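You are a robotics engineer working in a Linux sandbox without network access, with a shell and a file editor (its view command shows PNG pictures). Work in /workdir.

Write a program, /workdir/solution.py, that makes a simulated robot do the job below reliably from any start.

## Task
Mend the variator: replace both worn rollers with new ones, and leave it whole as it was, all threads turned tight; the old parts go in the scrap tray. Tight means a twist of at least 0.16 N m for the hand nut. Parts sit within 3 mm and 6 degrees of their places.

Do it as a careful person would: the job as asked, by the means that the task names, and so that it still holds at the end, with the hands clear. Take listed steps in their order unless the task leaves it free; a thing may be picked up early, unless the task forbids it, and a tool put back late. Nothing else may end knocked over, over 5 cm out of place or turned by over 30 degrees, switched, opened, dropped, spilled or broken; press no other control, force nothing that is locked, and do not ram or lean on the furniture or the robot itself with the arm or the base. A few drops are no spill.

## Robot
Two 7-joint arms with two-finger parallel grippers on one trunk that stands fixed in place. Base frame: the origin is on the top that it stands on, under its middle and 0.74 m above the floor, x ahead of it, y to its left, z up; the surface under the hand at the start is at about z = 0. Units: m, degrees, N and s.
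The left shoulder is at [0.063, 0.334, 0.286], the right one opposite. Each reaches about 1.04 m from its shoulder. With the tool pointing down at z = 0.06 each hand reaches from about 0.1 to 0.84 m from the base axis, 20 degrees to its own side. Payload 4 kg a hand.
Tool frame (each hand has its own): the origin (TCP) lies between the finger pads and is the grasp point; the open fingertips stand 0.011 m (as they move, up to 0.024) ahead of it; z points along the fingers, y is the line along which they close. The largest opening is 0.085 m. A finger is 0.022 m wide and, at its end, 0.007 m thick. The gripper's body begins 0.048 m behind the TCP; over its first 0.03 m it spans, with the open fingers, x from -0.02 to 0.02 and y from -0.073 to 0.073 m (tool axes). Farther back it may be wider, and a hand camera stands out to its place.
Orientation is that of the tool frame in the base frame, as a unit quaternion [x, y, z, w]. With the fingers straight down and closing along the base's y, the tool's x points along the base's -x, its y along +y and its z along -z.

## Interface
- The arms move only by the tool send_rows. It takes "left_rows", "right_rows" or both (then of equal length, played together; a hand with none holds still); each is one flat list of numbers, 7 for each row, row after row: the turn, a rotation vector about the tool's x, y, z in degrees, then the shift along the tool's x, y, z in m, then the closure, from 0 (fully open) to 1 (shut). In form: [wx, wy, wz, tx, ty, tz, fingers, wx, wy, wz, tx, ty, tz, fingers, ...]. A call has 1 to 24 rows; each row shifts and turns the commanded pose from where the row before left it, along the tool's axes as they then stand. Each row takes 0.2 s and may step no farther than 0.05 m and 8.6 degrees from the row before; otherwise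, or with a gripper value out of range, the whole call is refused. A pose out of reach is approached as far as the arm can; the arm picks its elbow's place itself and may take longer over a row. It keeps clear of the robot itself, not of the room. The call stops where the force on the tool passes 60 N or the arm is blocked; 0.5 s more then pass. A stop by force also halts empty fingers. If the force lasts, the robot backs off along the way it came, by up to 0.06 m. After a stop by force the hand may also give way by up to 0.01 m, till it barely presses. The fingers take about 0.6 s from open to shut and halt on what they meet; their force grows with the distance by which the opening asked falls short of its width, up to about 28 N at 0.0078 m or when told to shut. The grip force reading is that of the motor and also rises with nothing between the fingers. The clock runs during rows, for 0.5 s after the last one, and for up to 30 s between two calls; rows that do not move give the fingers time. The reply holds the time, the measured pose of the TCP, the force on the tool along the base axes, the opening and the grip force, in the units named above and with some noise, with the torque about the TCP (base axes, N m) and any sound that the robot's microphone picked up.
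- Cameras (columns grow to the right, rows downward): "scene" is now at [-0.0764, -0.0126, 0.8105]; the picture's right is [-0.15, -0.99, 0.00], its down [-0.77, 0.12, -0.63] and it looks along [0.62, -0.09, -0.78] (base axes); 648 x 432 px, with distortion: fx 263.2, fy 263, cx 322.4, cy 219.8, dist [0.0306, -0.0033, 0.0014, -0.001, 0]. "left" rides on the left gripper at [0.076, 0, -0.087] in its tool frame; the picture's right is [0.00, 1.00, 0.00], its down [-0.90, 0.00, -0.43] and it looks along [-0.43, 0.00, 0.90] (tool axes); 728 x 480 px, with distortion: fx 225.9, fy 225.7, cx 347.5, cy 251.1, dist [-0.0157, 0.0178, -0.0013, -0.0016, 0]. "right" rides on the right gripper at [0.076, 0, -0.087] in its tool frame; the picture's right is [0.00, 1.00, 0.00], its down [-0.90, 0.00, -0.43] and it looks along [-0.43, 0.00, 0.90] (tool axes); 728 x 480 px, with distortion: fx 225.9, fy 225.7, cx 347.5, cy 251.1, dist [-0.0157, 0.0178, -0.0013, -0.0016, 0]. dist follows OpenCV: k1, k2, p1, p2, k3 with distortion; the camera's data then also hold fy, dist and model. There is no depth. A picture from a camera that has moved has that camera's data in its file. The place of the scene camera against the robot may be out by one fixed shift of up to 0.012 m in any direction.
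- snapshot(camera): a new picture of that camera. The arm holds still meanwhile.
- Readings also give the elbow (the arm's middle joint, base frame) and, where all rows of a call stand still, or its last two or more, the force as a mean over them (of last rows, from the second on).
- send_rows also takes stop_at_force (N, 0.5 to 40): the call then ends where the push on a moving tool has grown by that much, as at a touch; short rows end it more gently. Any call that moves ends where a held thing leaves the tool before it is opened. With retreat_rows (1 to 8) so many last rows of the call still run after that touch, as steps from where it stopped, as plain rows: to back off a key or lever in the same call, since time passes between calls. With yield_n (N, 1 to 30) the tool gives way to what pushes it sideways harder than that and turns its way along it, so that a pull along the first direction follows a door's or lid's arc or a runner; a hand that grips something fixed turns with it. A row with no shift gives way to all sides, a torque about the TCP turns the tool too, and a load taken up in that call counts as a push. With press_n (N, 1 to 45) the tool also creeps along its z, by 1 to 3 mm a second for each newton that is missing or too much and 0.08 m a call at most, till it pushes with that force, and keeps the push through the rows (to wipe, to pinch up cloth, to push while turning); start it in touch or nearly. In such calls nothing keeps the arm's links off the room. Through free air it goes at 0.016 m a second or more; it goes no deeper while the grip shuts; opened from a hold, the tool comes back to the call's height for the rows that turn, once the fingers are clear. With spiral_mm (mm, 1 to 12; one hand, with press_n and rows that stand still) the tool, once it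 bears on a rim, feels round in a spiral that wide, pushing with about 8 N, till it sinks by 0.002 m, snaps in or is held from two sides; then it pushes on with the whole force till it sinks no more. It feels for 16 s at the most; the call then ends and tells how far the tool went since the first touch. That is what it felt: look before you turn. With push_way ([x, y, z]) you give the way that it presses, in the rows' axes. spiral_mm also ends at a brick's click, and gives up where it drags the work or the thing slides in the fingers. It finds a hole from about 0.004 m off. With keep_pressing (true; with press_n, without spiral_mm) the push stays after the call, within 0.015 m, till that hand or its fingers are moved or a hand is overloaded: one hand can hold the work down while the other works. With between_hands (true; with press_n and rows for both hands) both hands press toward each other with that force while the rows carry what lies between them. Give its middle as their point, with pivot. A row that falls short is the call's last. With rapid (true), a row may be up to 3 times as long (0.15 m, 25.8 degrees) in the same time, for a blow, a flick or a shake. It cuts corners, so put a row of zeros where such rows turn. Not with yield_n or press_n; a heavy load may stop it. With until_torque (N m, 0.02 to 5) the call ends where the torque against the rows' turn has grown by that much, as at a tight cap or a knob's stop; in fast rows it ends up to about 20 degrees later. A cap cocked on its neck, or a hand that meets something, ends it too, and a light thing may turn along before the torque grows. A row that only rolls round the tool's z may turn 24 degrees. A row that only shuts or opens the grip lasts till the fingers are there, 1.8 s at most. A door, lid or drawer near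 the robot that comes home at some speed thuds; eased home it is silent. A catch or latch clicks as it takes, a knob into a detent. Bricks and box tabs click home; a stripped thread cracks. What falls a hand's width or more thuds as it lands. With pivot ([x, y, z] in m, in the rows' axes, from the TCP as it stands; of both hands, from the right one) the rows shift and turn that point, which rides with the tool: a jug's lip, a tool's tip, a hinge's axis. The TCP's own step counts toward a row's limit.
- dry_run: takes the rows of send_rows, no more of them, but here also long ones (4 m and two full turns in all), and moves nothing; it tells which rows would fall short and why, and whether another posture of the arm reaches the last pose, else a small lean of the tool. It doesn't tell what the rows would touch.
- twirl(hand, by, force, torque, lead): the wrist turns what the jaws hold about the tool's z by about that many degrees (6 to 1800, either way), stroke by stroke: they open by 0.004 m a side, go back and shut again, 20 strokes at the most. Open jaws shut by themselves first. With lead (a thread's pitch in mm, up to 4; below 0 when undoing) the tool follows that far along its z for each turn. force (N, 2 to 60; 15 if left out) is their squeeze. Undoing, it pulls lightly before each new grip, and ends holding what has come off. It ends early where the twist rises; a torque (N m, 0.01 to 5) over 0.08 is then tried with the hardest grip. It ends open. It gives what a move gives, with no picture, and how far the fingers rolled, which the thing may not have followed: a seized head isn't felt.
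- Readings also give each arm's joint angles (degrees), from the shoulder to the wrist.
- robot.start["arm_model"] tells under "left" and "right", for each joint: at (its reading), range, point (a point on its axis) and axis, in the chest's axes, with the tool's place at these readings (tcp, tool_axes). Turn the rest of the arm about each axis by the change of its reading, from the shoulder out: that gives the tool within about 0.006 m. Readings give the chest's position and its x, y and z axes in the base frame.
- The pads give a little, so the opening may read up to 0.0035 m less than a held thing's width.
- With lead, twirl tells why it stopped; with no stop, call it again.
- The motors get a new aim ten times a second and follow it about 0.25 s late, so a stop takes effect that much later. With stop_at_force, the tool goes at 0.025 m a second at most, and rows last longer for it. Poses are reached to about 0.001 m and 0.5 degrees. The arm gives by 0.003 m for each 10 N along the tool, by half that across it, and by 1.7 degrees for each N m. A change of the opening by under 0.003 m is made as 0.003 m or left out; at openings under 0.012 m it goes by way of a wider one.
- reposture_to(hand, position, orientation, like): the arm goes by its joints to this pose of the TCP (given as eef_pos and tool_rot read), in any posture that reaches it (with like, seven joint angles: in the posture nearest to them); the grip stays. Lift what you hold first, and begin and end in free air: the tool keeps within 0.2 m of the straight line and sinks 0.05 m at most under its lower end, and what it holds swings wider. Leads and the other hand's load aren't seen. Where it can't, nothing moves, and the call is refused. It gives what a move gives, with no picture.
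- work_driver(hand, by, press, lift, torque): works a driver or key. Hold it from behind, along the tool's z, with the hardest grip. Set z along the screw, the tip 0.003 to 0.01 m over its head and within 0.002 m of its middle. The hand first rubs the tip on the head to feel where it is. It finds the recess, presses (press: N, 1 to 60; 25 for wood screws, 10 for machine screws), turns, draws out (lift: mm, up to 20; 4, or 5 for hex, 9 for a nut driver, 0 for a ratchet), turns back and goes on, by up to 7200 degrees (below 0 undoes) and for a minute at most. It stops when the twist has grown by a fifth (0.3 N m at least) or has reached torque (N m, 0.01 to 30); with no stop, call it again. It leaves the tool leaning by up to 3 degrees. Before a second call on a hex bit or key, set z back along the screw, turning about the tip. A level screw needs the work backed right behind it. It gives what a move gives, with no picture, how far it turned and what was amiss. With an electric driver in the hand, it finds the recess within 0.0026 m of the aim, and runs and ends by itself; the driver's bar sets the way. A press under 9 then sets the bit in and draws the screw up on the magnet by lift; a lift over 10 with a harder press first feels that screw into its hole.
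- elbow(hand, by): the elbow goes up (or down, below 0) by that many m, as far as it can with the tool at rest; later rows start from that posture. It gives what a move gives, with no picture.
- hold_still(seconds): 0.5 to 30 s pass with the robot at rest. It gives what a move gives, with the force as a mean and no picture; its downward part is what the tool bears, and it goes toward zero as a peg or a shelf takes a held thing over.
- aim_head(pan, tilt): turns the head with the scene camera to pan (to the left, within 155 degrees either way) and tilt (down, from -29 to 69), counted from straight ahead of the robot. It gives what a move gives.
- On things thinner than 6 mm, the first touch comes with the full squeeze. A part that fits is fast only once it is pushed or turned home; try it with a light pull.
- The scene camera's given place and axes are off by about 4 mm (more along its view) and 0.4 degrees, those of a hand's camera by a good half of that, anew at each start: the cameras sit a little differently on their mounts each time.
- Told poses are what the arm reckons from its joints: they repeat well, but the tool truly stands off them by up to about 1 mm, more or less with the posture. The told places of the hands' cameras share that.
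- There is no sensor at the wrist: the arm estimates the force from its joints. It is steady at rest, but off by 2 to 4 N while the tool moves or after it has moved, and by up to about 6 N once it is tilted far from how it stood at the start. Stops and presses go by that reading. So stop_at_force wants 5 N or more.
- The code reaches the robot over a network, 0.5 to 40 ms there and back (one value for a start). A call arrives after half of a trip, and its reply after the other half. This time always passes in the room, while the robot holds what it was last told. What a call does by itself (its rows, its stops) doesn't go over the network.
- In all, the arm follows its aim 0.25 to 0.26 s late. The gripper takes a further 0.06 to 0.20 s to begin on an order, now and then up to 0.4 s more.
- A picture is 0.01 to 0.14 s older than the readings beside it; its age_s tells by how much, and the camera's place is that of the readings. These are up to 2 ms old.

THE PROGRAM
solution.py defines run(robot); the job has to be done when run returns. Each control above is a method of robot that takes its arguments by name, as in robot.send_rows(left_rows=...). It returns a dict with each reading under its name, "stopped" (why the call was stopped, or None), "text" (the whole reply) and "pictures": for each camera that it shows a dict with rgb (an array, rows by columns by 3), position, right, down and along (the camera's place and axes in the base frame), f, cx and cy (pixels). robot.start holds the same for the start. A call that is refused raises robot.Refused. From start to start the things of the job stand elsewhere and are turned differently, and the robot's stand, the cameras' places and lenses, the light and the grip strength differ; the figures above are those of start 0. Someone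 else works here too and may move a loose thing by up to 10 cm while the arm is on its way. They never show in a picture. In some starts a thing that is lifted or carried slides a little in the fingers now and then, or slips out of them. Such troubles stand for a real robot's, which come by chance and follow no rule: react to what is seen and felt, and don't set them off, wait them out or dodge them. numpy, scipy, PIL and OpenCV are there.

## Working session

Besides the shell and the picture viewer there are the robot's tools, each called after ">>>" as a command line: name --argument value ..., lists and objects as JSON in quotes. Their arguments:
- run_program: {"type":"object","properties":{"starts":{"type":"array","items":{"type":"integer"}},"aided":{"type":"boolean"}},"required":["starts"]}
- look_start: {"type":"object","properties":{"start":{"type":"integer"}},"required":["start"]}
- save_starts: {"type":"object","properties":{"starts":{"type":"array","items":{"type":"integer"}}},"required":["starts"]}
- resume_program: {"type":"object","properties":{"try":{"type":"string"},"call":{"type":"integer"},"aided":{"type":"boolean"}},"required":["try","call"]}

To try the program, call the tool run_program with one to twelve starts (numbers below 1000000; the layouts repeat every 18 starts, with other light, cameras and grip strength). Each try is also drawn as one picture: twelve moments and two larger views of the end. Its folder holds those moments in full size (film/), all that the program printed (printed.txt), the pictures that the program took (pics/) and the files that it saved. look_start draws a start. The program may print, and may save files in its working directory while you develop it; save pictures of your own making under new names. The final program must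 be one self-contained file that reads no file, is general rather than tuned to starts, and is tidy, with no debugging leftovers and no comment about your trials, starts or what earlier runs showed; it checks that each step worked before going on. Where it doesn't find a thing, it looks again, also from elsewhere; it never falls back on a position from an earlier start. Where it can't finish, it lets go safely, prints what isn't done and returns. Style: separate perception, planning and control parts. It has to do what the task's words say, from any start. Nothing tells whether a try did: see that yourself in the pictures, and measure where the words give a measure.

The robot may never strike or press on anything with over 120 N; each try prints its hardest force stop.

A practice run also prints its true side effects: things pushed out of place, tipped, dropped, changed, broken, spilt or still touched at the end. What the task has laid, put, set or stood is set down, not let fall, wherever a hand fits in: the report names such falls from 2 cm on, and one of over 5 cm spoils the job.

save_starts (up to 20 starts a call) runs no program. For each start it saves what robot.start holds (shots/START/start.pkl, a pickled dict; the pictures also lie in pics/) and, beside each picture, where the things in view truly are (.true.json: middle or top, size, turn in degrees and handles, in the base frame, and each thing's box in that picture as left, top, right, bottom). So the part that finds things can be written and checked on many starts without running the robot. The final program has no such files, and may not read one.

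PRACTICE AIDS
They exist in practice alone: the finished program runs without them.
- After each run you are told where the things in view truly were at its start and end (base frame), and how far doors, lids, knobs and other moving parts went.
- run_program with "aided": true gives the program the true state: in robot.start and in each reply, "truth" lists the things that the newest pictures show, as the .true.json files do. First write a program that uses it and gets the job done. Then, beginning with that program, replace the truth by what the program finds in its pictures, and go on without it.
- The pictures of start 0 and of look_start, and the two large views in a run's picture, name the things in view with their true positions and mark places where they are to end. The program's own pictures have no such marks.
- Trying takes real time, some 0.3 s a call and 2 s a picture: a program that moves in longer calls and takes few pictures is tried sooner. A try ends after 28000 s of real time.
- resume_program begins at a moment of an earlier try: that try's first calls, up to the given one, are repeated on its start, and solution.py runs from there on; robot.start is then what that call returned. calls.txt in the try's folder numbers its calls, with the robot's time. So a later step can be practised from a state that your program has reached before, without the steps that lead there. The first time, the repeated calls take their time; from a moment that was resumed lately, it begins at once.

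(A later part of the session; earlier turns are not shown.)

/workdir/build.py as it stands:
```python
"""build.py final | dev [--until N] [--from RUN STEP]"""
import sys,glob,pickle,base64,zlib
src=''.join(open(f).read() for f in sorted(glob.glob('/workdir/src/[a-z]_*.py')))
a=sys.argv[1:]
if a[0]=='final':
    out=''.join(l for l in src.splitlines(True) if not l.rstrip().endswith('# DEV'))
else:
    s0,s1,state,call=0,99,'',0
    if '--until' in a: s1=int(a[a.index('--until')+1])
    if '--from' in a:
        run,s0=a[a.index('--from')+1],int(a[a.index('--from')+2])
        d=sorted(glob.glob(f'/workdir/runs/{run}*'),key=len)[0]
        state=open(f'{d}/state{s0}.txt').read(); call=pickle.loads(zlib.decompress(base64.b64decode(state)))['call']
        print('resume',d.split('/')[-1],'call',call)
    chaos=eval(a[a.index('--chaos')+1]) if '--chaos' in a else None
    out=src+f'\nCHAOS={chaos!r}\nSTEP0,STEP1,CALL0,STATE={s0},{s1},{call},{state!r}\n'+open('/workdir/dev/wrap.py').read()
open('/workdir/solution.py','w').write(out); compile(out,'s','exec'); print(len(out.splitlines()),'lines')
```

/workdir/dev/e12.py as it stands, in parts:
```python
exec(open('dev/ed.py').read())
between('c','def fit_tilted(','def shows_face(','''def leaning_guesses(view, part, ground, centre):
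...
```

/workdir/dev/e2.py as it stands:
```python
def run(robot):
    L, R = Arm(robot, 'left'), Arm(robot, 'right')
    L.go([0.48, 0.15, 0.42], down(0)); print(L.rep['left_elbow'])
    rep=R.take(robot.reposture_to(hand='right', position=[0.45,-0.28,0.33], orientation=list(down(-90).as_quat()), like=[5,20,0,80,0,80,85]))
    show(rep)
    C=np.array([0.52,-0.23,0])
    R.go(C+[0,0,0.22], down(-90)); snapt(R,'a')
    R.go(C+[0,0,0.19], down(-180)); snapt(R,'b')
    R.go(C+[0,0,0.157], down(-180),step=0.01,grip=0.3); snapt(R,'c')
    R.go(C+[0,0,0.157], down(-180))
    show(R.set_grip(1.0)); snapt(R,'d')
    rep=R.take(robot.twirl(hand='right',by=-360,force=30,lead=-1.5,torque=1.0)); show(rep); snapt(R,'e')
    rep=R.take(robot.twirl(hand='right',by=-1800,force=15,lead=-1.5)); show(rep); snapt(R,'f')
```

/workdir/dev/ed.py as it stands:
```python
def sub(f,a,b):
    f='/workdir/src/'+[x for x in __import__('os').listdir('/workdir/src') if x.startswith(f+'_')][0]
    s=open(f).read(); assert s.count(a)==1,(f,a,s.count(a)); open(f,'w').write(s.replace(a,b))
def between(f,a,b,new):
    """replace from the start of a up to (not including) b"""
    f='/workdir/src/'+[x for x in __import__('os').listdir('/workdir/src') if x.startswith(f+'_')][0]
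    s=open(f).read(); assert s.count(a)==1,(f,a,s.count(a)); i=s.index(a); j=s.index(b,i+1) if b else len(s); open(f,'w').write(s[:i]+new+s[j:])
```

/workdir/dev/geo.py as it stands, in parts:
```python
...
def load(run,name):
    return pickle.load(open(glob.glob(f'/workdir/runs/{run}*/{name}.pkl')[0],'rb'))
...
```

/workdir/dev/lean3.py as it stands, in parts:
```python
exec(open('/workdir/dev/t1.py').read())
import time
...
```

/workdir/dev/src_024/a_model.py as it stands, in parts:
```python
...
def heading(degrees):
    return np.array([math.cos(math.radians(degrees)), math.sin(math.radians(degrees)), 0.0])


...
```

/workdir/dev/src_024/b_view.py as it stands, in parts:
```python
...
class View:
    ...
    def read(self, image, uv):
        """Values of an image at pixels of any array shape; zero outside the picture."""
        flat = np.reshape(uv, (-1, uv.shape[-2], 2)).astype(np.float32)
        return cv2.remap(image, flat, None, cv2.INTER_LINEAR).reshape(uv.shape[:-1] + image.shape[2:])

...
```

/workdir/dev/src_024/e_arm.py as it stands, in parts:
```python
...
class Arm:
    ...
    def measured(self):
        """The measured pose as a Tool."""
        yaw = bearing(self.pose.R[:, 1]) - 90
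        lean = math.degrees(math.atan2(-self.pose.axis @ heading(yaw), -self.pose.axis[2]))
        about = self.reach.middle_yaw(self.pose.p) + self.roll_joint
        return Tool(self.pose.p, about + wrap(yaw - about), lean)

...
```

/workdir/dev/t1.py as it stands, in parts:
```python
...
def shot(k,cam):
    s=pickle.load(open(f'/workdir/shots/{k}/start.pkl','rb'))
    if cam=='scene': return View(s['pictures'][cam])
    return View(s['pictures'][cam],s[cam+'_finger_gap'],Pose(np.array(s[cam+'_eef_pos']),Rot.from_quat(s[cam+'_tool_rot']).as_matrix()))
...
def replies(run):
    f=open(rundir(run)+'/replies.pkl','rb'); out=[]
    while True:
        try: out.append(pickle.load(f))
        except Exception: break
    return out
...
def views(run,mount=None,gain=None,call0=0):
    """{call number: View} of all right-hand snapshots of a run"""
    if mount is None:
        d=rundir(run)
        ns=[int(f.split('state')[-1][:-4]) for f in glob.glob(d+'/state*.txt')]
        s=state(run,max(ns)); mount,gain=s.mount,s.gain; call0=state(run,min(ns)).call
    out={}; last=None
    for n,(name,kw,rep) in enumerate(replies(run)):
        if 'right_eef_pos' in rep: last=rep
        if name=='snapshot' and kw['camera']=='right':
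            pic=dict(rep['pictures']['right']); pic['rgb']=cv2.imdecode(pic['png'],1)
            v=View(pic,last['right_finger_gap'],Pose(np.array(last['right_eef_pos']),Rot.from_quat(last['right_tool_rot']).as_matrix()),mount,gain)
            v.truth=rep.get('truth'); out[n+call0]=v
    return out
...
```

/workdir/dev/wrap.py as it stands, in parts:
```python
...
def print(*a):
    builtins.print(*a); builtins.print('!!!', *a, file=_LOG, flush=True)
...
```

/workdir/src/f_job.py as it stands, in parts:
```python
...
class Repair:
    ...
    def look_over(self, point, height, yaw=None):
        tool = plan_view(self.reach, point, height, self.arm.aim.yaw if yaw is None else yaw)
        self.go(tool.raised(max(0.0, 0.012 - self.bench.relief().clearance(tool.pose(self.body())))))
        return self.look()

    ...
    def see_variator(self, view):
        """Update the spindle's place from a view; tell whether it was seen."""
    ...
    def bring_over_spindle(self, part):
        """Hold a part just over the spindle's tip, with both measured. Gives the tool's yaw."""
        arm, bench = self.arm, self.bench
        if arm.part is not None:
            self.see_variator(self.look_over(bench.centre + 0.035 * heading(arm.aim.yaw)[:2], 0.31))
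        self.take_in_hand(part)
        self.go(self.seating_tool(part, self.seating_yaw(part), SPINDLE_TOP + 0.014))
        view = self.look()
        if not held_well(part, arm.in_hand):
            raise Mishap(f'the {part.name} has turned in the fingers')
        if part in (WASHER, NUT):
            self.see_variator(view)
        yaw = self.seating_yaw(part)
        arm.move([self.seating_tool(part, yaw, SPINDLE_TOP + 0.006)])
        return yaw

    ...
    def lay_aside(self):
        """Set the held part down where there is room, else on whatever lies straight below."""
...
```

>>> run_program --starts '[0,3,11,17]' --aided true

```text
start 0: the program ran to its end; ended at 16 s after 9 calls; force stops 0; side effects: none; picture: runs/026_start0/film.png
truly, at the start (base frame, m): fan pulley middle [0.52, -0.23, 0.053], turned 0.0 degrees; sliding pulley middle [0.52, -0.23, 0.089], turned 0.0 degrees; variator roller middle [0.691, -0.253, 0.02], turned 44.0 degrees; variator roller middle [0.614, -0.189, 0.02], turned -89.0 degrees; dust cover middle [0.52, -0.23, 0.116], turned 0.0 degrees; clamp washer middle [0.52, -0.23, 0.14], turned 0.0 degrees; hand nut middle [0.52, -0.23, 0.152], turned 0.0 degrees; scrap top [0.79, -0.08, 0.013], turned 0.0 degrees; variator leaflet middle [0.563, 0.157, 0.133], turned -9.0 degrees; variator board middle [0.52, -0.155, 0.011], turned 0.0 degrees; variator stand middle [0.52, -0.23, 0.082], turned 0.0 degrees
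truly, at the end (base frame, m): fan pulley middle [0.52, -0.23, 0.053], turned 0.0 degrees; sliding pulley middle [0.52, -0.23, 0.089], turned 0.0 degrees; variator roller middle [0.691, -0.253, 0.02], turned 44.0 degrees; variator roller middle [0.614, -0.189, 0.02], turned -89.0 degrees; dust cover middle [0.52, -0.23, 0.116], turned 0.0 degrees; clamp washer middle [0.52, -0.23, 0.14], turned 0.0 degrees; hand nut middle [0.52, -0.23, 0.152], turned 0.0 degrees; scrap top [0.79, -0.08, 0.013], turned 0.0 degrees; variator stand middle [0.52, -0.23, 0.082], turned 0.0 degrees; variator board middle [0.52, -0.155, 0.011], turned 0.0 degrees; scrap tray middle [0.79, -0.08, 0.024], turned 0.0 degrees; variator leaflet middle [0.563, 0.157, 0.133], turned -9.0 degrees

start 3: the program ran to its end; ended at 23 s after 9 calls; force stops 0; side effects: none; picture: runs/026_start3/film.png
truly, at the start (base frame, m): fan pulley middle [0.52, -0.23, 0.053], turned 0.0 degrees; sliding pulley middle [0.52, -0.23, 0.089], turned 0.0 degrees; variator roller middle [0.64, -0.148, 0.02], turned -132.0 degrees; variator roller middle [0.696, -0.313, 0.02], turned -41.0 degrees; dust cover middle [0.52, -0.23, 0.116], turned 0.0 degrees; clamp washer middle [0.52, -0.23, 0.14], turned 0.0 degrees; hand nut middle [0.52, -0.23, 0.152], turned 0.0 degrees; scrap top [0.79, -0.08, 0.013], turned 0.0 degrees; variator leaflet middle [0.581, 0.148, 0.133], turned -3.0 degrees
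truly, at the end (base frame, m): fan pulley middle [0.52, -0.23, 0.053], turned 0.0 degrees; sliding pulley middle [0.52, -0.23, 0.089], turned 0.0 degrees; variator roller middle [0.64, -0.148, 0.02], turned -132.0 degrees; variator roller middle [0.696, -0.313, 0.02], turned -41.0 degrees; dust cover middle [0.52, -0.23, 0.116], turned 0.0 degrees; clamp washer middle [0.52, -0.23, 0.14], turned 0.0 degrees; hand nut middle [0.52, -0.23, 0.152], turned 0.0 degrees; scrap top [0.79, -0.08, 0.013], turned 0.0 degrees; variator stand middle [0.52, -0.23, 0.082], turned 0.0 degrees; variator board middle [0.52, -0.155, 0.011], turned 0.0 degrees; scrap tray middle [0.79, -0.08, 0.024], turned 0.0 degrees; variator leaflet middle [0.581, 0.148, 0.133], turned -3.0 degrees

start 11: the program ran to its end; ended at 16 s after 9 calls; force stops 0; side effects: none; picture: runs/026_start11/film.png
truly, at the start (base frame, m): fan pulley middle [0.52, -0.23, 0.053], turned 0.0 degrees; sliding pulley middle [0.52, -0.23, 0.089], turned 0.0 degrees; variator roller middle [0.633, -0.354, 0.009], turned 0.0 degrees; variator roller middle [0.726, -0.316, 0.02], turned 42.0 degrees; dust cover middle [0.52, -0.23, 0.116], turned 0.0 degrees; clamp washer middle [0.52, -0.23, 0.14], turned 0.0 degrees; hand nut middle [0.52, -0.23, 0.152], turned 0.0 degrees; scrap top [0.79, -0.08, 0.013], turned 0.0 degrees; variator leaflet middle [0.518, 0.148, 0.133], turned 0.0 degrees; variator stand middle [0.52, -0.23, 0.082], turned 0.0 degrees; variator board middle [0.52, -0.155, 0.011], turned 0.0 degrees
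truly, at the end (base frame, m): fan pulley middle [0.52, -0.23, 0.053], turned 0.0 degrees; sliding pulley middle [0.52, -0.23, 0.089], turned 0.0 degrees; variator roller middle [0.633, -0.354, 0.009], turned 0.0 degrees; variator roller middle [0.726, -0.316, 0.02], turned 42.0 degrees; dust cover middle [0.52, -0.23, 0.116], turned 0.0 degrees; clamp washer middle [0.52, -0.23, 0.14], turned 0.0 degrees; hand nut middle [0.52, -0.23, 0.152], turned 0.0 degrees; scrap top [0.79, -0.08, 0.013], turned 0.0 degrees; variator stand middle [0.52, -0.23, 0.082], turned 0.0 degrees; variator board middle [0.52, -0.155, 0.011], turned 0.0 degrees; scrap tray middle [0.79, -0.08, 0.024], turned 0.0 degrees; variator leaflet middle [0.518, 0.148, 0.133], turned 0.0 degrees

start 17: the program ran to its end; ended at 23 s after 9 calls; force stops 0; side effects: none; picture: runs/026_start17/film.png
truly, at the start (base frame, m): fan pulley middle [0.52, -0.23, 0.053], turned 0.0 degrees; sliding pulley middle [0.52, -0.23, 0.089], turned 0.0 degrees; variator roller middle [0.679, -0.307, 0.02], turned -95.0 degrees; variator roller middle [0.704, -0.23, 0.02], turned -99.0 degrees; dust cover middle [0.52, -0.23, 0.116], turned 0.0 degrees; clamp washer middle [0.52, -0.23, 0.14], turned 0.0 degrees; hand nut middle [0.52, -0.23, 0.152], turned 0.0 degrees; scrap top [0.79, -0.08, 0.013], turned 0.0 degrees; variator leaflet middle [0.497, 0.158, 0.133], turned 10.0 degrees; variator stand middle [0.52, -0.23, 0.082], turned 0.0 degrees; variator board middle [0.52, -0.155, 0.011], turned 0.0 degrees; scrap tray middle [0.79, -0.08, 0.024], turned 0.0 degrees
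truly, at the end (base frame, m): fan pulley middle [0.52, -0.23, 0.053], turned 0.0 degrees; sliding pulley middle [0.52, -0.23, 0.089], turned 0.0 degrees; variator roller middle [0.679, -0.307, 0.02], turned -95.0 degrees; variator roller middle [0.704, -0.23, 0.02], turned -99.0 degrees; dust cover middle [0.52, -0.23, 0.116], turned 0.0 degrees; clamp washer middle [0.52, -0.23, 0.14], turned 0.0 degrees; hand nut middle [0.52, -0.23, 0.152], turned 0.0 degrees; scrap top [0.79, -0.08, 0.013], turned 0.0 degrees; variator stand middle [0.52, -0.23, 0.082], turned 0.0 degrees; variator board middle [0.52, -0.155, 0.011], turned 0.0 degrees; scrap tray middle [0.79, -0.08, 0.024], turned 0.0 degrees; variator leaflet middle [0.497, 0.158, 0.133], turned 10.0 degrees
```

```bash
cd /workdir; cat > dev/q6.py <<'E'
exec(open('/workdir/dev/t1.py').read())
for d in sorted(glob.glob('/workdir/runs/026_start*'))[:40]:
    R=replies(d.split('/')[-1])
    a=R[0][2]; b=[r for n,k,r in R[1:4] if 'left_elbow' in r][0]
    print(d[-12:],np.round(np.array(a['left_eef_pos'])*1000),np.round(np.array(a['left_elbow'])*1000),np.round(a['left_joint angles']),'->',np.round(np.array(b['left_eef_pos'])*1000),np.round(np.array(b['left_elbow'])*1000),np.round(b['left_joint angles']),b['stopped'])
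for k in range(18):
    try: s=pickle.load(open(f'/workdir/shots/{k}/start.pkl','rb'))
    except Exception: continue
    print(k,s['left_eef_pos'],s['left_tool_rot'],s['right_eef_pos'],s['right_tool_rot'])
E
python dev/q6.py; head -5 runs/026_start3/log.txt | cut -c1-200
```

```text
s/026_start0 [460. -18. 364.] [240. 205. 645.] [ 36.  32. -10.  54.   5.  95. 136.] -> [730. 150. 570.] [181. 284. 686.] [ 23.  18.  -1.  65.  31.  44. 144.] None
/026_start11 [457.  50. 371.] [225. 262. 667.] [ 24.  25. -19.  64.   8.  92. 139.] -> [730. 150. 570.] [188. 297. 685.] [ 17.  18. -11.  64.  36.  46. 142.] None
/026_start17 [544.  14. 344.] [299. 207. 610.] [ 28.  40. -12.  43.   8.  98. 143.] -> [730. 151. 570.] [181. 289. 687.] [ 21.  18.  -4.  65.  32.  44. 143.] None
s/026_start3 [376.  18. 448.] [161. 235. 683.] [ 45.  19.   1.  57.  -0. 104. 136.] -> [730. 149. 570.] [174. 267. 686.] [ 31.  18.  11.  65.  23.  43. 149.] None
0 [0.4595, -0.0182, 0.3635] [0.0, 1.0, 0.0, 0.0] [0.3452, -0.3035, 0.3662] [0.0, 1.0, 0.0, 0.0]
1 [0.4571, 0.048, 0.3729] [0.0, 1.0, 0.0, 0.0] [0.4373, -0.4529, 0.3847] [0.0, 1.0, 0.0, 0.0]
2 [0.4558, 0.0615, 0.3641] [0.0, 1.0, -0.001, 0.001] [0.2852, -0.2453, 0.4266] [0.001, 1.0, 0.0, 0.001]
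3 [0.3759, 0.0175, 0.4479] [-0.002, 1.0, -0.001, 0.0] [0.4107, -0.4736, 0.4036] [0.0, 1.0, 0.0, 0.001]
4 [0.4564, 0.0569, 0.419] [0.0, 1.0, -0.001, 0.0] [0.3394, -0.3106, 0.3565] [0.001, 1.0, 0.0, 0.0]
5 [0.3741, 0.3349, 0.3487] [0.001, 1.0, 0.0, 0.001] [0.4531, -0.3996, 0.3481] [0.0, 1.0, 0.0, 0.0]
6 [0.3759, -0.0064, 0.4469] [0.001, 1.0, 0.0, 0.0] [0.2874, -0.242, 0.4364] [0.0, 1.0, 0.001, 0.0]
7 [0.3755, 0.0184, 0.4474] [0.001, 1.0, 0.0, 0.0] [0.4633, -0.5367, 0.3471] [0.0, 1.0, 0.0, 0.001]
8 [0.4596, -0.016, 0.4114] [0.0, 1.0, 0.0, 0.0] [0.4435, -0.4018, 0.3691] [0.001, 1.0, -0.001, 0.001]
9 [0.3759, -0.0134, 0.4471] [0.001, 1.0, 0.0, 0.0] [0.3449, -0.3044, 0.41] [0.0, 1.0, 0.001, 0.0]
10 [0.4596, -0.0068, 0.3821] [0.0, 1.0, -0.001, 0.0] [0.3275, -0.3223, 0.4377] [0.0, 1.0, -0.001, 0.0]
11 [0.4571, 0.0503, 0.3706] [0.0, 1.0, 0.0, 0.0] [0.388, -0.3802, 0.3383] [0.001, 1.0, 0.0, 0.0]
12 [0.4569, 0.0518, 0.3823] [0.0, 1.0, 0.0, 0.0] [0.3455, -0.3031, 0.3519] [0.0, 1.0, 0.0, 0.0]
13 [0.3739, 0.3354, 0.3902] [0.0, 1.0, -0.001, 0.001] [0.3872, -0.4554, 0.4432] [0.001, 1.0, -0.001, 0.0]
14 [0.3765, -0.0086, 0.4421] [0.0, 1.0, 0.0, 0.0] [0.4255, -0.4338, 0.3551] [0.0, 1.0, -0.001, 0.001]
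15 [0.4571, 0.0552, 0.4021] [-0.001, 1.0, 0.001, 0.0] [0.4386, -0.4835, 0.3875] [-0.001, 1.0, 0.0, 0.0]
16 [0.4586, 0.0328, 0.3965] [0.001, 1.0, -0.001, 0.0] [0.3673, -0.4008, 0.4223] [0.001, 1.0, 0.0, 0.0]
17 [0.5436, 0.0145, 0.3442] [0.0, 1.0, 0.0, 0.0] [0.4222, -0.3975, 0.3409] [0.001, 1.0, 0.0, 0.0]
=== step 0 find the variator (after call 0)
1 2.8 send 10  [410.7, -473.5, 403.6] y0.0 g85.3 F[0.1, 0.0, 0.0] Tz-0.01 j61,-145  
2 14.6 repo   [520.0, -227.6, 330.3] y-90.1 g85.3 F[0.0, -1.9, -1.2] Tz-0.01 j-2,77  
3 snap 
4 17.4 send 11  [549.8, -275.3, 280.5] y-169.8 g85.3 F[-0.5, -0.7, -0.3] Tz-0.01 j14,10  
```

```bash
cd /workdir; python build.py dev --chaos "'large'"
```

```text
2279 lines
```

>>> run_program --starts '[0,2,13,4,6,7]' --aided true

```text
start 0: the program ran to its end; ended at 541 s after 306 calls; force stops 0; side effects: none; picture: runs/027_start0/film.png
truly, at the start (base frame, m): fan pulley middle [0.52, -0.23, 0.053], turned 0.0 degrees; sliding pulley middle [0.52, -0.23, 0.089], turned 0.0 degrees; variator roller middle [0.691, -0.253, 0.02], turned 44.0 degrees; variator roller middle [0.614, -0.189, 0.02], turned -89.0 degrees; dust cover middle [0.52, -0.23, 0.116], turned 0.0 degrees; clamp washer middle [0.52, -0.23, 0.14], turned 0.0 degrees; hand nut middle [0.52, -0.23, 0.152], turned 0.0 degrees; scrap top [0.79, -0.08, 0.013], turned 0.0 degrees; variator leaflet middle [0.563, 0.157, 0.133], turned -9.0 degrees; variator board middle [0.52, -0.155, 0.011], turned 0.0 degrees; variator stand middle [0.52, -0.23, 0.082], turned 0.0 degrees
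truly, at the end (base frame, m): fan pulley middle [0.519, -0.23, 0.053], turned 0.0 degrees; sliding pulley middle [0.519, -0.231, 0.089], turned 3.0 degrees; variator roller middle [0.536, -0.196, 0.093], turned 63.0 degrees; variator roller middle [0.501, -0.266, 0.094], turned 63.0 degrees; dust cover middle [0.519, -0.23, 0.116], turned -29.0 degrees; clamp washer middle [0.519, -0.23, 0.14], turned 0.0 degrees; hand nut middle [0.519, -0.23, 0.152], turned 79.0 degrees; worn roller middle [0.8, -0.079, 0.025], turned -1.0 degrees; worn roller middle [0.767, -0.079, 0.025], turned 179.0 degrees; scrap top [0.79, -0.08, 0.013], turned 0.0 degrees; variator leaflet middle [0.563, 0.157, 0.133], turned -9.0 degrees; scrap tray middle [0.79, -0.08, 0.024], turned 0.0 degrees; variator board middle [0.52, -0.155, 0.011], turned 0.0 degrees; variator stand middle [0.519, -0.23, 0.082], turned 0.0 degrees
Trying again: the ramp plate slipped out of the fingers.
Trying again: the ramp plate slipped out of the fingers.
Trying again: the ramp plate did not come down on its seat.
Trying again: the dust cover slipped out of the fingers.
Trying again: the fingers did not get hold of the dust cover.
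The variator is mended.

start 2: the program ran to its end; ended at 523 s after 287 calls; force stops 0; side effects: none; picture: runs/027_start2/film.png
truly, at the start (base frame, m): fan pulley middle [0.52, -0.23, 0.053], turned 0.0 degrees; sliding pulley middle [0.52, -0.23, 0.089], turned 0.0 degrees; variator roller middle [0.641, -0.149, 0.02], turned 126.0 degrees; variator roller middle [0.625, -0.19, 0.02], turned 85.0 degrees; dust cover middle [0.52, -0.23, 0.116], turned 0.0 degrees; clamp washer middle [0.52, -0.23, 0.14], turned 0.0 degrees; hand nut middle [0.52, -0.23, 0.152], turned 0.0 degrees; scrap top [0.79, -0.08, 0.013], turned 0.0 degrees; variator leaflet middle [0.49, 0.144, 0.133], turned -5.0 degrees; variator board middle [0.52, -0.155, 0.011], turned 0.0 degrees
truly, at the end (base frame, m): fan pulley middle [0.519, -0.23, 0.053], turned 0.0 degrees; sliding pulley middle [0.519, -0.23, 0.089], turned -1.0 degrees; variator roller middle [0.538, -0.198, 0.094], turned 59.0 degrees; variator roller middle [0.499, -0.263, 0.094], turned -121.0 degrees; dust cover middle [0.519, -0.23, 0.116], turned -149.0 degrees; clamp washer middle [0.519, -0.23, 0.14], turned 1.0 degrees; hand nut middle [0.519, -0.23, 0.152], turned 78.0 degrees; worn roller middle [0.812, -0.081, 0.025], turned -1.0 degrees; worn roller middle [0.776, -0.081, 0.024], turned 180.0 degrees; scrap top [0.789, -0.08, 0.013], turned 0.0 degrees; scrap tray middle [0.789, -0.08, 0.024], turned 0.0 degrees; variator leaflet middle [0.49, 0.144, 0.133], turned -5.0 degrees; variator board middle [0.519, -0.155, 0.011], turned 0.0 degrees; variator stand middle [0.519, -0.23, 0.082], turned 0.0 degrees
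Trying again: the dust cover slipped out of the fingers.
Trying again: the ramp plate slipped out of the fingers.
Trying again: the dust cover slipped out of the fingers.
Trying again: the dust cover did not come down on its seat.
Trying again: the dust cover did not come down on its seat.
The variator is mended.

start 13: the program ran to its end; ended at 361 s after 214 calls; force stops 0; side effects: none; picture: runs/027_start13/film.png
truly, at the start (base frame, m): fan pulley middle [0.47, -0.23, 0.053], turned 0.0 degrees; sliding pulley middle [0.47, -0.23, 0.089], turned 0.0 degrees; variator roller middle [0.595, -0.308, 0.02], turned -159.0 degrees; variator roller middle [0.358, -0.154, 0.02], turned 132.0 degrees; dust cover middle [0.47, -0.23, 0.116], turned 0.0 degrees; clamp washer middle [0.47, -0.23, 0.14], turned 0.0 degrees; hand nut middle [0.47, -0.23, 0.152], turned 0.0 degrees; scrap top [0.74, -0.08, 0.013], turned 0.0 degrees; variator leaflet middle [0.487, 0.147, 0.133], turned 4.0 degrees
truly, at the end (base frame, m): fan pulley middle [0.471, -0.23, 0.053], turned 0.0 degrees; pulley boss middle [0.47, -0.23, 0.088], turned -2.0 degrees; sliding pulley middle [0.47, -0.231, 0.089], turned -2.0 degrees; variator roller middle [0.45, -0.264, 0.093], turned -122.0 degrees; variator roller middle [0.452, -0.197, 0.093], turned 118.0 degrees; variator roller middle [0.433, -0.23, 0.093], turned 178.0 degrees; variator roller middle [0.491, -0.199, 0.093], turned -122.0 degrees; variator roller middle [0.488, -0.264, 0.093], turned -62.0 degrees; ramp plate middle [0.415, -0.062, 0.021], turned 21.0 degrees; dust cover middle [0.246, -0.111, 0.029], turned 1.0 degrees; clamp washer middle [0.611, -0.125, 0.012], turned 0.0 degrees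; hand nut middle [0.564, -0.081, 0.018], turned -5.0 degrees; worn roller middle [0.734, -0.079, 0.025], turned 0.0 degrees; worn roller middle [0.764, -0.062, 0.024], turned -167.0 degrees; scrap top [0.74, -0.08, 0.013], turned 0.0 degrees; variator board middle [0.47, -0.155, 0.011], turned 0.0 degrees
Trying again: the ramp plate slipped out of the fingers.
Trying again: the ramp plate did not come down on its seat.
Trying again: the ramp plate slipped out of the fingers.
Trying again: the fingers did not get hold of the ramp plate.
Trying again: the fingers did not get hold of the ramp plate.
Trying again: the fingers did not get hold of the ramp plate.
Trying again: the fingers did not get hold of the ramp plate.
Trying again: the fingers did not get hold of the ramp plate.
Trying again: the fingers did not get hold of the ramp plate.
Trying again: the fingers did not get hold of the ramp plate.
Could not put the ramp plate on: the fingers did not get hold of the ramp plate. Not done: put the ramp plate on; put the dust cover on; put the washer on; screw the hand nut tight; check the whole.

start 4: the program ran to its end; ended at 409 s after 271 calls; force stops 0; side effects: none; picture: runs/027_start4/film.png
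truly, at the start (base frame, m): fan pulley middle [0.52, -0.23, 0.053], turned 0.0 degrees; sliding pulley middle [0.52, -0.23, 0.089], turned 0.0 degrees; variator roller middle [0.652, -0.221, 0.02], turned -120.0 degrees; variator roller middle [0.698, -0.235, 0.02], turned -57.0 degrees; dust cover middle [0.52, -0.23, 0.116], turned 0.0 degrees; clamp washer middle [0.52, -0.23, 0.14], turned 0.0 degrees; hand nut middle [0.52, -0.23, 0.152], turned 0.0 degrees; scrap top [0.79, -0.08, 0.013], turned 0.0 degrees; variator leaflet middle [0.511, 0.148, 0.133], turned 7.0 degrees; variator stand middle [0.52, -0.23, 0.082], turned 0.0 degrees; variator board middle [0.52, -0.155, 0.011], turned 0.0 degrees
truly, at the end (base frame, m): fan pulley middle [0.519, -0.23, 0.053], turned 0.0 degrees; pulley boss middle [0.519, -0.23, 0.088], turned 1.0 degrees; sliding pulley middle [0.519, -0.229, 0.089], turned 0.0 degrees; variator roller middle [0.558, -0.229, 0.093], turned 0.0 degrees; variator roller middle [0.538, -0.197, 0.094], turned -121.0 degrees; variator roller middle [0.5, -0.195, 0.093], turned 120.0 degrees; variator roller middle [0.48, -0.229, 0.093], turned 180.0 degrees; variator roller middle [0.501, -0.262, 0.094], turned -120.0 degrees; variator roller middle [0.539, -0.263, 0.093], turned -60.0 degrees; ramp plate middle [0.51, -0.081, 0.021], turned -2.0 degrees; dust cover middle [0.371, -0.124, 0.029], turned -51.0 degrees; clamp washer middle [0.671, -0.136, 0.012], turned 0.0 degrees; hand nut middle [0.629, -0.088, 0.018], turned -3.0 degrees; worn roller middle [0.809, -0.08, 0.025], turned 0.0 degrees; worn roller middle [0.777, -0.08, 0.024], turned 180.0 degrees; scrap top [0.79, -0.08, 0.013], turned 0.0 degrees
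Trying again: the dust cover slipped out of the fingers.
Trying again: the ramp plate slipped out of the fingers.
Trying again: the ramp plate did not come down on its seat.
Trying again: the ramp plate slipped out of the fingers.
Trying again: the fingers did not get hold of the ramp plate.
Trying again: the ramp plate did not come down on its seat.
Trying again: the ramp plate did not come down on its seat.
Trying again: the ramp plate did not come down on its seat.
Trying again: the ramp plate did not come down on its seat.
Trying again: the ramp plate did not come down on its seat.
Trying again: the ramp plate did not come down on its seat.
Could not put the ramp plate on: the ramp plate did not come down on its seat. Not done: put the ramp plate on; put the dust cover on; put the washer on; screw the hand nut tight; check the whole.

start 6: the program ran to its end; ended at 467 s after 262 calls; force stops 0; side effects: none; picture: runs/027_start6/film.png
truly, at the start (base frame, m): fan pulley middle [0.52, -0.23, 0.053], turned 0.0 degrees; sliding pulley middle [0.52, -0.23, 0.089], turned 0.0 degrees; variator roller middle [0.723, -0.16, 0.02], turned 95.0 degrees; variator roller middle [0.47, -0.353, 0.009], turned -178.0 degrees; dust cover middle [0.52, -0.23, 0.116], turned 0.0 degrees; clamp washer middle [0.52, -0.23, 0.14], turned 0.0 degrees; hand nut middle [0.52, -0.23, 0.152], turned 0.0 degrees; scrap top [0.79, -0.08, 0.013], turned 0.0 degrees; variator leaflet middle [0.579, 0.161, 0.133], turned -11.0 degrees
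truly, at the end (base frame, m): fan pulley middle [0.519, -0.23, 0.053], turned -1.0 degrees; sliding pulley middle [0.519, -0.229, 0.089], turned -3.0 degrees; variator roller middle [0.54, -0.197, 0.094], turned 57.0 degrees; variator roller middle [0.497, -0.261, 0.094], turned -123.0 degrees; dust cover middle [0.519, -0.23, 0.116], turned -133.0 degrees; clamp washer middle [0.519, -0.229, 0.14], turned 1.0 degrees; hand nut middle [0.519, -0.23, 0.152], turned 74.0 degrees; worn roller middle [0.803, -0.079, 0.025], turned 0.0 degrees; worn roller middle [0.765, -0.079, 0.024], turned -180.0 degrees; scrap top [0.789, -0.08, 0.013], turned 0.0 degrees; variator leaflet middle [0.579, 0.161, 0.133], turned -11.0 degrees; scrap tray middle [0.789, -0.08, 0.024], turned 0.0 degrees; variator board middle [0.519, -0.155, 0.011], turned 0.0 degrees; variator stand middle [0.519, -0.23, 0.082], turned 0.0 degrees
Trying again: the dust cover slipped out of the fingers.
The variator is mended.

start 7: the program ran to its end; ended at 454 s after 285 calls; force stops 0; side effects: none; picture: runs/027_start7/film.png
truly, at the start (base frame, m): fan pulley middle [0.52, -0.23, 0.053], turned 0.0 degrees; sliding pulley middle [0.52, -0.23, 0.089], turned 0.0 degrees; variator roller middle [0.711, -0.262, 0.021], turned 166.0 degrees; variator roller middle [0.73, -0.227, 0.02], turned 165.0 degrees; dust cover middle [0.52, -0.23, 0.116], turned 0.0 degrees; clamp washer middle [0.52, -0.23, 0.14], turned 0.0 degrees; hand nut middle [0.52, -0.23, 0.152], turned 0.0 degrees; scrap top [0.79, -0.08, 0.013], turned 0.0 degrees; variator leaflet middle [0.492, 0.154, 0.133], turned -2.0 degrees; variator stand middle [0.52, -0.23, 0.082], turned 0.0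 degrees
truly, at the end (base frame, m): fan pulley middle [0.52, -0.231, 0.053], turned -1.0 degrees; sliding pulley middle [0.521, -0.231, 0.089], turned -5.0 degrees; ramp plate middle [0.521, -0.231, 0.112], turned -5.0 degrees; dust cover middle [0.365, -0.124, 0.029], turned -113.0 degrees; clamp washer middle [0.673, -0.148, 0.012], turned 0.0 degrees; hand nut middle [0.632, -0.096, 0.018], turned -3.0 degrees; scrap top [0.79, -0.081, 0.013], turned 0.0 degrees; variator board middle [0.52, -0.156, 0.011], turned 0.0 degrees; variator stand middle [0.52, -0.231, 0.082], turned 0.0 degrees; variator leaflet middle [0.492, 0.154, 0.133], turned -2.0 degrees
Trying again: the dust cover slipped out of the fingers.
Trying again: the fingers did not get hold of the new roller.
Trying again: the ramp plate slipped out of the fingers.
Trying again: the dust cover slipped out of the fingers.
Trying again: the fingers did not get hold of the dust cover.
Trying again: the fingers did not get hold of the dust cover.
Trying again: the fingers did not get hold of the dust cover.
Trying again: the fingers did not get hold of the dust cover.
Trying again: the fingers did not get hold of the dust cover.
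Trying again: the fingers did not get hold of the dust cover.
Trying again: the fingers did not get hold of the dust cover.
Trying again: the fingers did not get hold of the dust cover.
Trying again: the fingers did not get hold of the dust cover.
Could not put the dust cover on: the fingers did not get hold of the dust cover. Not done: put the dust cover on; put the washer on; screw the hand nut tight; check the whole.
```

```bash
cd /workdir; awk '/=== step 7/{f=1} f' runs/027_start4/log.txt | grep -v "loose \|variator <\|T variator\|T worn" | cut -c1-200 | sed -n 1,135p
```

```text
=== step 7 put the ramp plate on (after call 146)
    pick ramp plate <[508.7, -81.4, 9.0] ax[0.0, -0.0] sp-0.5> G(T<[508.7, -81.4, 45.5] y-90.0 l0.0> cost=0)
147 264.2 send 9  [507.7, -80.8, 89.9] y-89.8 g43.6 F[-1.2, -2.1, -0.2] Tz-0.02 j-22,45  
148 snap 
    pick ramp plate <[507.5, -82.2, 9.1] ax[0.0, 0.1] sp-0.5> G(T<[507.5, -82.2, 45.6] y-90.0 l0.0> cost=0)
149 265.0 send 1  [507.1, -81.7, 67.6] y-89.9 g43.6 F[-0.5, -2.3, 1.4] Tz-0.16 j-22,45  
150 266.5 send 5 stop_=6.0 [507.2, -82.6, 45.3] y-89.9 g43.6 F[-0.3, -2.2, 1.4] Tz-0.1 j-21,44  
151 267.6 send 1  [507.1, -82.7, 45.4] y-89.8 g29.9 F[-1.9, -2.5, 2.3] Tz-0.15 j-21,44  
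152 271.1 send 12  [509.3, -112.5, 203.5] y-89.9 g0.0 F[-0.1, -1.3, 0.4] Tz0.0 j-26,52  INJECTED drop of ramp plate 0.119 off
!!! Trying again: the ramp plate slipped out of the fingers.
153 272.2 send 1  [509.3, -112.5, 203.4] y-89.9 g32.0 F[-0.2, -1.4, 0.5] Tz0.0 j-26,52  
154 273.1 send 2  [508.6, -112.4, 224.3] y-89.9 g32.0 F[0.0, -1.0, 1.2] Tz-0.08 j-26,52  
155 274.6 send 4  [519.4, -230.1, 205.3] y-89.9 g43.9 F[-0.7, -1.1, 1.1] Tz-0.22 j-25,66  
156 snap 
      T ramp plate [508, -126, 67] yaw 5.0 tilt 55
157 278.2 send 15  [518.8, -229.0, 204.8] y-190.2 g43.9 F[0.0, -2.4, 1.4] Tz-0.09 j-1,-22  
158 snap 
159 279.7 send 5  [434.7, -99.1, 213.2] y-190.1 g43.9 F[-0.2, -3.0, 2.2] Tz-0.24 j-4,-43  
160 snap 
    search ramp plate [<[508.4, -136.3, 58.4] ax[-5.6, 45.8] sp92.9>]
    pick ramp plate <[508.4, -136.3, 58.4] ax[-5.6, 45.8] sp92.9> G(T<[505.1, -109.1, 86.3] y-263.1 l38.0> cost=124)
161 284.1 send 16  [505.3, -108.9, 191.7] y-263.0 g43.9 F[0.5, -1.6, 3.5] Tz-0.07 j22,-124 cpu0.7 
162 snap 
    pick ramp plate <[508.5, -136.5, 59.1] ax[-6.0, 45.8] sp89.9> G(T<[505.0, -109.2, 87.0] y-262.5 l38.0> cost=124)
163 285.6 send 3  [505.2, -109.6, 109.2] y-262.5 g43.9 F[0.1, -2.6, 3.8] Tz0.04 j22,-128  
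164 287.1 send 5 stop_=6.0 [504.4, -109.6, 86.3] y-262.5 g43.9 F[0.1, -2.7, 2.7] Tz0.1 j22,-129  
165 288.2 send 1  [504.2, -108.4, 87.3] y-262.3 g29.5 F[-1.4, -0.7, 3.9] Tz0.02 j22,-129  
166 292.4 send 18  [522.1, -235.5, 207.9] y-233.1 g29.5 F[-0.6, -0.8, -2.6] Tz-0.35 j3,-50  
167 snap 
      T ramp plate [518, -231, 181] yaw 31.0 tilt 1
    hold ramp plate <[5.1, -0.0, 39.7] ax[-15.7, -0.0] sp-175.3> -> <[3.9, 1.2, 38.6] ax[-16.7, 0.3] sp169.7>
168 293.5 send 3  [522.8, -236.2, 199.6] y-250.8 g29.5 F[-0.6, -1.7, -3.1] Tz-0.28 j6,-61  
169 296.5 send 14 stop_=6.0 [522.4, -236.7, 150.8] y-250.6 g29.5 F[-0.3, -1.7, -1.8] Tz-0.1 j6,-59  stopped in row 12 (right hand): the force on the tool changed by as mu
    seat ramp plate True [-0.1, 0.5, 12.8]
170 297.5 send 4 stop_=6.0 [522.3, -236.7, 150.8] y-250.6 g29.5 F[-0.4, -1.0, -2.1] Tz-0.1 j6,-59  stopped in row 2 (right hand): the force on the tool changed by as muc
    seat ramp plate True [-0.2, 0.5, 12.8]
171 299.2 send 6  [522.4, -238.2, 204.7] y-250.7 g29.5 F[0.8, -1.0, -2.3] Tz-0.06 j6,-61  
!!! Trying again: the ramp plate did not come down on its seat.
172 300.3 send 3  [523.1, -237.7, 224.9] y-250.7 g29.5 F[0.5, -0.2, -3.5] Tz-0.21 j6,-62  
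173 302.3 send 6  [513.3, -210.1, 225.3] y-250.6 g0.0 F[-0.5, -1.8, -0.2] Tz-0.01 j7,-68  INJECTED drop of ramp plate 0.022 off
!!! Trying again: the ramp plate slipped out of the fingers.
174 303.4 send 1  [513.3, -210.1, 225.2] y-250.6 g32.0 F[-0.6, -1.9, -0.1] Tz0.0 j7,-68  
175 304.4 send 2  [512.9, -209.6, 244.6] y-250.6 g32.0 F[-0.8, -1.7, -0.3] Tz-0.24 j7,-69  
176 309.8 send 24  [518.0, -230.4, 204.2] y-90.0 g43.9 F[-0.1, -3.5, -0.6] Tz-0.17 j-27,65  
177 310.5 send 1  [518.2, -230.3, 204.5] y-90.0 g43.9 F[-0.4, -3.2, -1.2] Tz-0.17 j-27,65  
178 snap 
      T pulley boss [520, -230, 88] yaw -1.0 tilt 0
      T ramp plate [520, -206, 141] yaw 5.0 tilt 41
179 311.7 send 3  [518.4, -306.3, 202.5] y-90.2 g43.9 F[-1.5, -2.3, 2.1] Tz-0.21 j-26,74  
180 snap 
181 312.8 send 3  [519.4, -307.3, 273.2] y-90.2 g43.9 F[-0.7, -0.6, -0.3] Tz-0.19 j-28,77  
182 snap 
183 314.2 send 4  [517.8, -229.3, 204.7] y-89.6 g43.9 F[-0.1, -1.1, 2.2] Tz-0.08 j-27,65  
184 snap 
185 315.4 send 3  [517.8, -306.3, 202.9] y-90.1 g43.9 F[-0.9, -1.2, 0.5] Tz-0.05 j-27,75  
186 snap 
187 316.6 send 3  [517.0, -306.1, 273.0] y-90.1 g43.9 F[1.8, -0.1, -0.6] Tz-0.22 j-28,77  
188 snap 
189 317.9 send 4  [518.3, -230.5, 204.6] y-90.0 g43.9 F[0.1, -2.1, 1.5] Tz-0.13 j-27,65  
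190 snap 
191 319.3 send 3  [517.9, -306.8, 203.2] y-90.1 g43.9 F[0.1, -2.3, 0.0] Tz-0.34 j-27,75  
192 snap 
193 320.4 send 3  [518.9, -306.0, 272.9] y-90.0 g43.9 F[-0.7, -0.8, 0.4] Tz-0.11 j-28,77  
194 snap 
195 321.6 send 3  [513.2, -286.0, 213.0] y-90.0 g43.9 F[0.5, -1.9, 1.2] Tz-0.01 j-27,72  
196 snap 
    search ramp plate []
197 324.3 send 7  [658.1, -150.3, 272.7] y-90.1 g43.9 F[-0.5, -2.1, 0.8] Tz-0.43 j-23,66 cpu0.7 
198 snap 
    search ramp plate [<[529.3, -214.1, 135.3] ax[46.6, 7.5] sp8.5>]
    pick ramp plate <[529.3, -214.1, 135.3] ax[46.6, 7.5] sp8.5> G(T<[551.7, -210.5, 169.3] y-170.9 l-14.0> cost=145)
199 328.3 send 14  [551.6, -210.8, 273.8] y-170.6 g43.9 F[0.5, -1.9, 1.3] Tz-0.21 j-9,-7 cpu0.7 
200 snap 
    pick ramp plate <[532.4, -226.5, 127.1] ax[0.1, -0.2] sp8.5> G(T<[532.4, -226.5, 163.6] y-135.0 l0.0> cost=2)
201 330.8 send 8  [532.0, -226.8, 209.3] y-135.0 g43.9 F[-0.2, -1.4, 1.9] Tz-0.19 j-18,24  
202 snap 
    pick ramp plate <[523.3, -226.0, 118.1] ax[5.2, 6.0] sp8.5> G(T<[526.6, -222.2, 154.2] y-130.5 l-8.0> cost=2)
203 332.1 send 2  [531.0, -222.4, 186.0] y-130.5 g45.4 F[3.7, -1.7, 15.5] Tz-0.19 j-16,23  
204 333.1 send 6 stop_=6.0 [531.9, -222.0, 185.5] y-130.4 g44.3 F[-0.9, 0.2, 3.8] Tz-0.07 j-16,23  stopped in row 2 (right hand): the force on the tool changed by as muc
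!!! Trying again: the fingers did not get hold of the ramp plate.
205 334.2 send 1  [531.4, -222.4, 185.0] y-130.4 g52.6 F[-0.3, 0.2, 2.7] Tz-0.05 j-16,23  
206 335.1 send 2  [531.7, -223.2, 204.4] y-130.5 g52.6 F[0.2, -2.2, 0.9] Tz-0.2 j-17,25  
    pick ramp plate <[523.3, -226.0, 118.1] ax[5.2, 6.0] sp8.5> G(T<[525.2, -221.7, 155.8] y-100.5 l-7.0> cost=105)
207 336.9 send 6  [525.0, -222.3, 199.8] y-101.0 g44.3 F[-0.3, -0.8, 1.3] Tz-0.29 j-24,48  
208 snap 
      T sliding pulley [519, -229, 89] yaw -2.0 tilt 0
      T ramp plate [520, -205, 141] yaw 3.0 tilt 40
      T hand nut [629, -88, 18] yaw -3.0 tilt 0
    pick ramp plate <[519.2, -213.1, 132.5] ax[2.3, 36.2] sp6.4> G(T<[520.7, -190.1, 160.8] y-93.6 l-39.2> cost=0)
209 339.4 send 8  [520.3, -190.3, 265.9] y-93.7 g44.3 F[-0.1, -1.0, 3.1] Tz-0.12 j-16,43  
210 snap 
    pick ramp plate <[516.7, -210.9, 132.9] ax[-6.6, 39.9] sp4.9> G(T<[512.5, -185.5, 158.8] y-80.6 l-44.9> cost=0)
211 340.8 send 3  [512.8, -185.6, 180.8] y-80.4 g44.3 F[-0.1, -1.7, 3.6] Tz-0.08 j-16,38  
212 342.4 send 5 stop_=6.0 [512.7, -185.9, 158.2] y-80.4 g44.3 F[0.0, -1.6, 3.7] Tz-0.11 j-16,36  
213 343.5 send 1  [513.3, -184.6, 158.9] y-80.3 g29.9 F[1.6, -0.1, 5.2] Tz0.03 j-16,36  
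214 346.0 send 10  [519.1, -229.8, 205.7] y-86.6 g29.9 F[-0.9, -0.4, -1.7] Tz-0.09 j-32,66  
215 snap 
      T sliding pulley [519, -229, 89] yaw 0.0 tilt 0
      T ramp plate [519, -233, 178] yaw 2.0 tilt 6
    hold ramp plate <[-0.6, -0.0, 37.1] ax[0.3, 0.0] sp96.4> -> <[-2.1, -1.4, 35.6] ax[-0.5, 0.1] sp93.6>
216 346.8 send 1  [519.1, -227.8, 196.5] y-87.1 g29.9 F[0.5, -0.2, -1.3] Tz-0.12 j-31,65  
217 349.2 send 13 stop_=6.0 [519.3, -226.6, 160.2] y-87.0 g29.9 F[-1.3, -0.2, -3.9] Tz-0.3 j-30,64  stopped in row 10 (right hand): the force on the tool changed by as mu
    seat ramp plate True [-0.3, 1.3, 24.6]
218 350.3 send 6 stop_=6.0 [519.4, -226.6, 157.3] y-87.0 g29.9 F[0.3, 2.0, -2.6] Tz-0.16 j-30,64  stopped in row 3 (right hand): the force on the tool changed by as muc
    seat ramp plate True [-0.2, 1.3, 21.7]
219 351.8 send 5  [519.4, -229.5, 202.8] y-87.1 g29.9 F[0.0, -1.4, -1.7] Tz-0.04 j-31,65  
!!! Trying again: the ramp plate did not come down on its seat.
220 352.7 send 2  [520.0, -228.0, 223.0] y-87.1 g29.9 F[0.2, -1.3, -3.3] Tz-0.09 j-31,66  
221 354.2 send 5  [523.4, -342.1, 223.1] y-87.0 g29.9 F[-0.8, -1.6, -1.7] Tz-0.23 j-31,81  
222 snap 
      T pulley boss [519, -230, 88] yaw 1.0 tilt 0
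      T ramp plate [523, -346, 196] yaw 1.0 tilt 4
    hold ramp plate <[-2.1, -1.4, 35.6] ax[-0.5, 0.1] sp93.6> -> <[-1.6, -2.7, 39.1] ax[-1.7, 0.3] sp90.4>
223 355.8 send 5  [521.3, -227.3, 207.9] y-90.3 g29.9 F[-1.1, -2.6, -0.9] Tz-0.25 j-29,61  
224 snap 
      T ramp plate [521, -232, 181] yaw -3.0 tilt 2
    hold ramp plate <[-1.6, -2.7, 39.1] ax[-1.7, 0.3] sp90.4> -> <[-2.8, -1.8, 41.1] ax[-2.0, 0.4] sp91.7>
225 356.6 send 1  [521.1, -225.3, 201.9] y-89.3 g29.9 F[-0.8, -0.6, -2.4] Tz-0.26 j-29,61  
226 358.8 send 13 stop_=6.0 [520.9, -225.3, 169.2] y-89.4 g29.9 F[-0.1, -0.8, -0.4] Tz-0.31 j-28,60  stopped in row 9 (right hand): the force on the tool changed by as muc
    seat ramp plate True [0.1, 0.5, 28.2]
227 359.8 send 7 stop_=6.0 [521.0, -225.5, 169.3] y-89.5 g29.9 F[-1.1, -2.4, -1.5] Tz-0.32 j-28,60  stopped in row 2 (right hand): the force on the tool changed by as muc
    seat ramp plate True [0.2, 0.3, 28.3]
228 361.1 send 4  [521.7, -226.2, 208.4] y-88.9 g29.9 F[-1.3, -1.0, -0.8] Tz-0.34 j-29,63  
!!! Trying again: the ramp plate did not come down on its seat.
229 362.0 send 2  [521.1, -225.9, 227.5] y-88.9 g29.9 F[0.4, -0.3, -2.0] Tz-0.14 j-30,63  
230 363.6 send 5  [521.2, -341.3, 222.1] y-89.1 g29.9 F[0.4, -1.6, -3.0] Tz-0.15 j-29,79  
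231 snap 
      T ramp plate [521, -345, 195] yaw -1.0 tilt 4
    hold ramp plate <[-2.8, -1.8, 41.1] ax[-2.0, 0.4] sp91.7> -> <[-2.9, -1.6, 42.0] ax[-1.5, 0.3] sp91.3>
232 365.2 send 5  [521.2, -226.8, 210.9] y-89.6 g29.9 F[-0.3, -0.7, -2.5] Tz-0.28 j-30,64  
233 snap 
      T ramp plate [521, -230, 184] yaw -2.0 tilt 4
    hold ramp plate <[-2.9, -1.6, 42.0] ax[-1.5, 0.3] sp91.3> -> <[-2.2, -2.6, 39.2] ax[-1.4, 0.6] sp91.2>
234 365.9 send 1  [521.0, -227.8, 200.2] y-89.6 g29.9 F[-0.5, -0.2, -1.6] Tz-0.18 j-29,64  
235 368.2 send 14 stop_=6.0 [520.9, -227.2, 169.1] y-89.6 g29.9 F[-1.5, -2.7, 0.5] Tz-0.05 j-28,62  stopped in row 9 (right hand): the force on the tool changed by as muc
```

```bash
cd /workdir; grep "T ramp" runs/027_start13/log.txt | tail -8; grep "T dust" runs/027_start7/log.txt | tail -4;  grep "T dust" runs/025_start5/log.txt | tail -3
```

```text
      T ramp plate [470, -230, 112] yaw 0.0 tilt 0
      T ramp plate [443, -81, 21] yaw 0.0 tilt 0
      T ramp plate [454, -139, 70] yaw 7.0 tilt 62
      T ramp plate [472, -230, 182] yaw 2.0 tilt 1
      T ramp plate [415, -62, 21] yaw 21.0 tilt 180
      T dust cover [520, -231, 116] yaw 0.0 tilt 0
      T dust cover [425, -164, 74] yaw 11.0 tilt 44
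      T dust cover [374, -124, 29] yaw -52.0 tilt 0
      T dust cover [365, -124, 29] yaw -113.0 tilt 180
      T dust cover [363, -150, 72] yaw 10.0 tilt 41
      T dust cover [324, -122, 29] yaw -52.0 tilt 0
      T dust cover [326, -93, 29] yaw -161.0 tilt 180
```

```bash
cd /workdir; cat > /tmp/e.py <<'E'
exec(open('dev/ed.py').read())
sub('f', """        \"\"\"Hold a part just over the spindle's tip, with both measured. Gives the tool's yaw.\"\"\"
        arm, bench = self.arm, self.bench
        if arm.part is not None:
            self.see_variator(self.look_over(bench.centre + 0.035 * heading(arm.aim.yaw)[:2], 0.31))
""", """        \"\"\"Hold a part just over the spindle's tip, with both measured. Gives the tool's yaw.

        If the part is still held from an attempt that failed, the variator is looked at and the part taken anew.
        \"\"\"
        arm, bench = self.arm, self.bench
        if arm.part is not None:
            self.see_variator(self.look_over(bench.centre + 0.035 * heading(arm.aim.yaw)[:2], 0.31))
            self.lay_aside()
""")
E
python /tmp/e.py; grep -n "=== step 7" runs/027_start4/log.txt; grep -n "=== step 8" runs/027_start2/log.txt; python build.py dev --from 027_start4 7 --chaos "'large'"; cat build.py
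```

```text
259:=== step 7 put the ramp plate on (after call 146)
317:=== step 8 put the dust cover on (after call 170)
resume 027_start4 call 146
2283 lines
"""build.py final | dev [--until N] [--from RUN STEP]"""
import sys,glob,pickle,base64,zlib
src=''.join(open(f).read() for f in sorted(glob.glob('/workdir/src/[a-z]_*.py')))
a=sys.argv[1:]
if a[0]=='final':
    out=''.join(l for l in src.splitlines(True) if not l.rstrip().endswith('# DEV'))
else:
    s0,s1,state,call=0,99,'',0
    if '--until' in a: s1=int(a[a.index('--until')+1])
    if '--from' in a:
        run,s0=a[a.index('--from')+1],int(a[a.index('--from')+2])
        d=sorted(glob.glob(f'/workdir/runs/{run}*'),key=len)[0]
        state=open(f'{d}/state{s0}.txt').read(); call=pickle.loads(zlib.decompress(base64.b64decode(state)))['call']
        print('resume',d.split('/')[-1],'call',call)
    chaos=eval(a[a.index('--chaos')+1]) if '--chaos' in a else None
    out=src+f'\nCHAOS={chaos!r}\nSTEP0,STEP1,CALL0,STATE={s0},{s1},{call},{state!r}\n'+open('/workdir/dev/wrap.py').read()
open('/workdir/solution.py','w').write(out); compile(out,'s','exec'); print(len(out.splitlines()),'lines')
```

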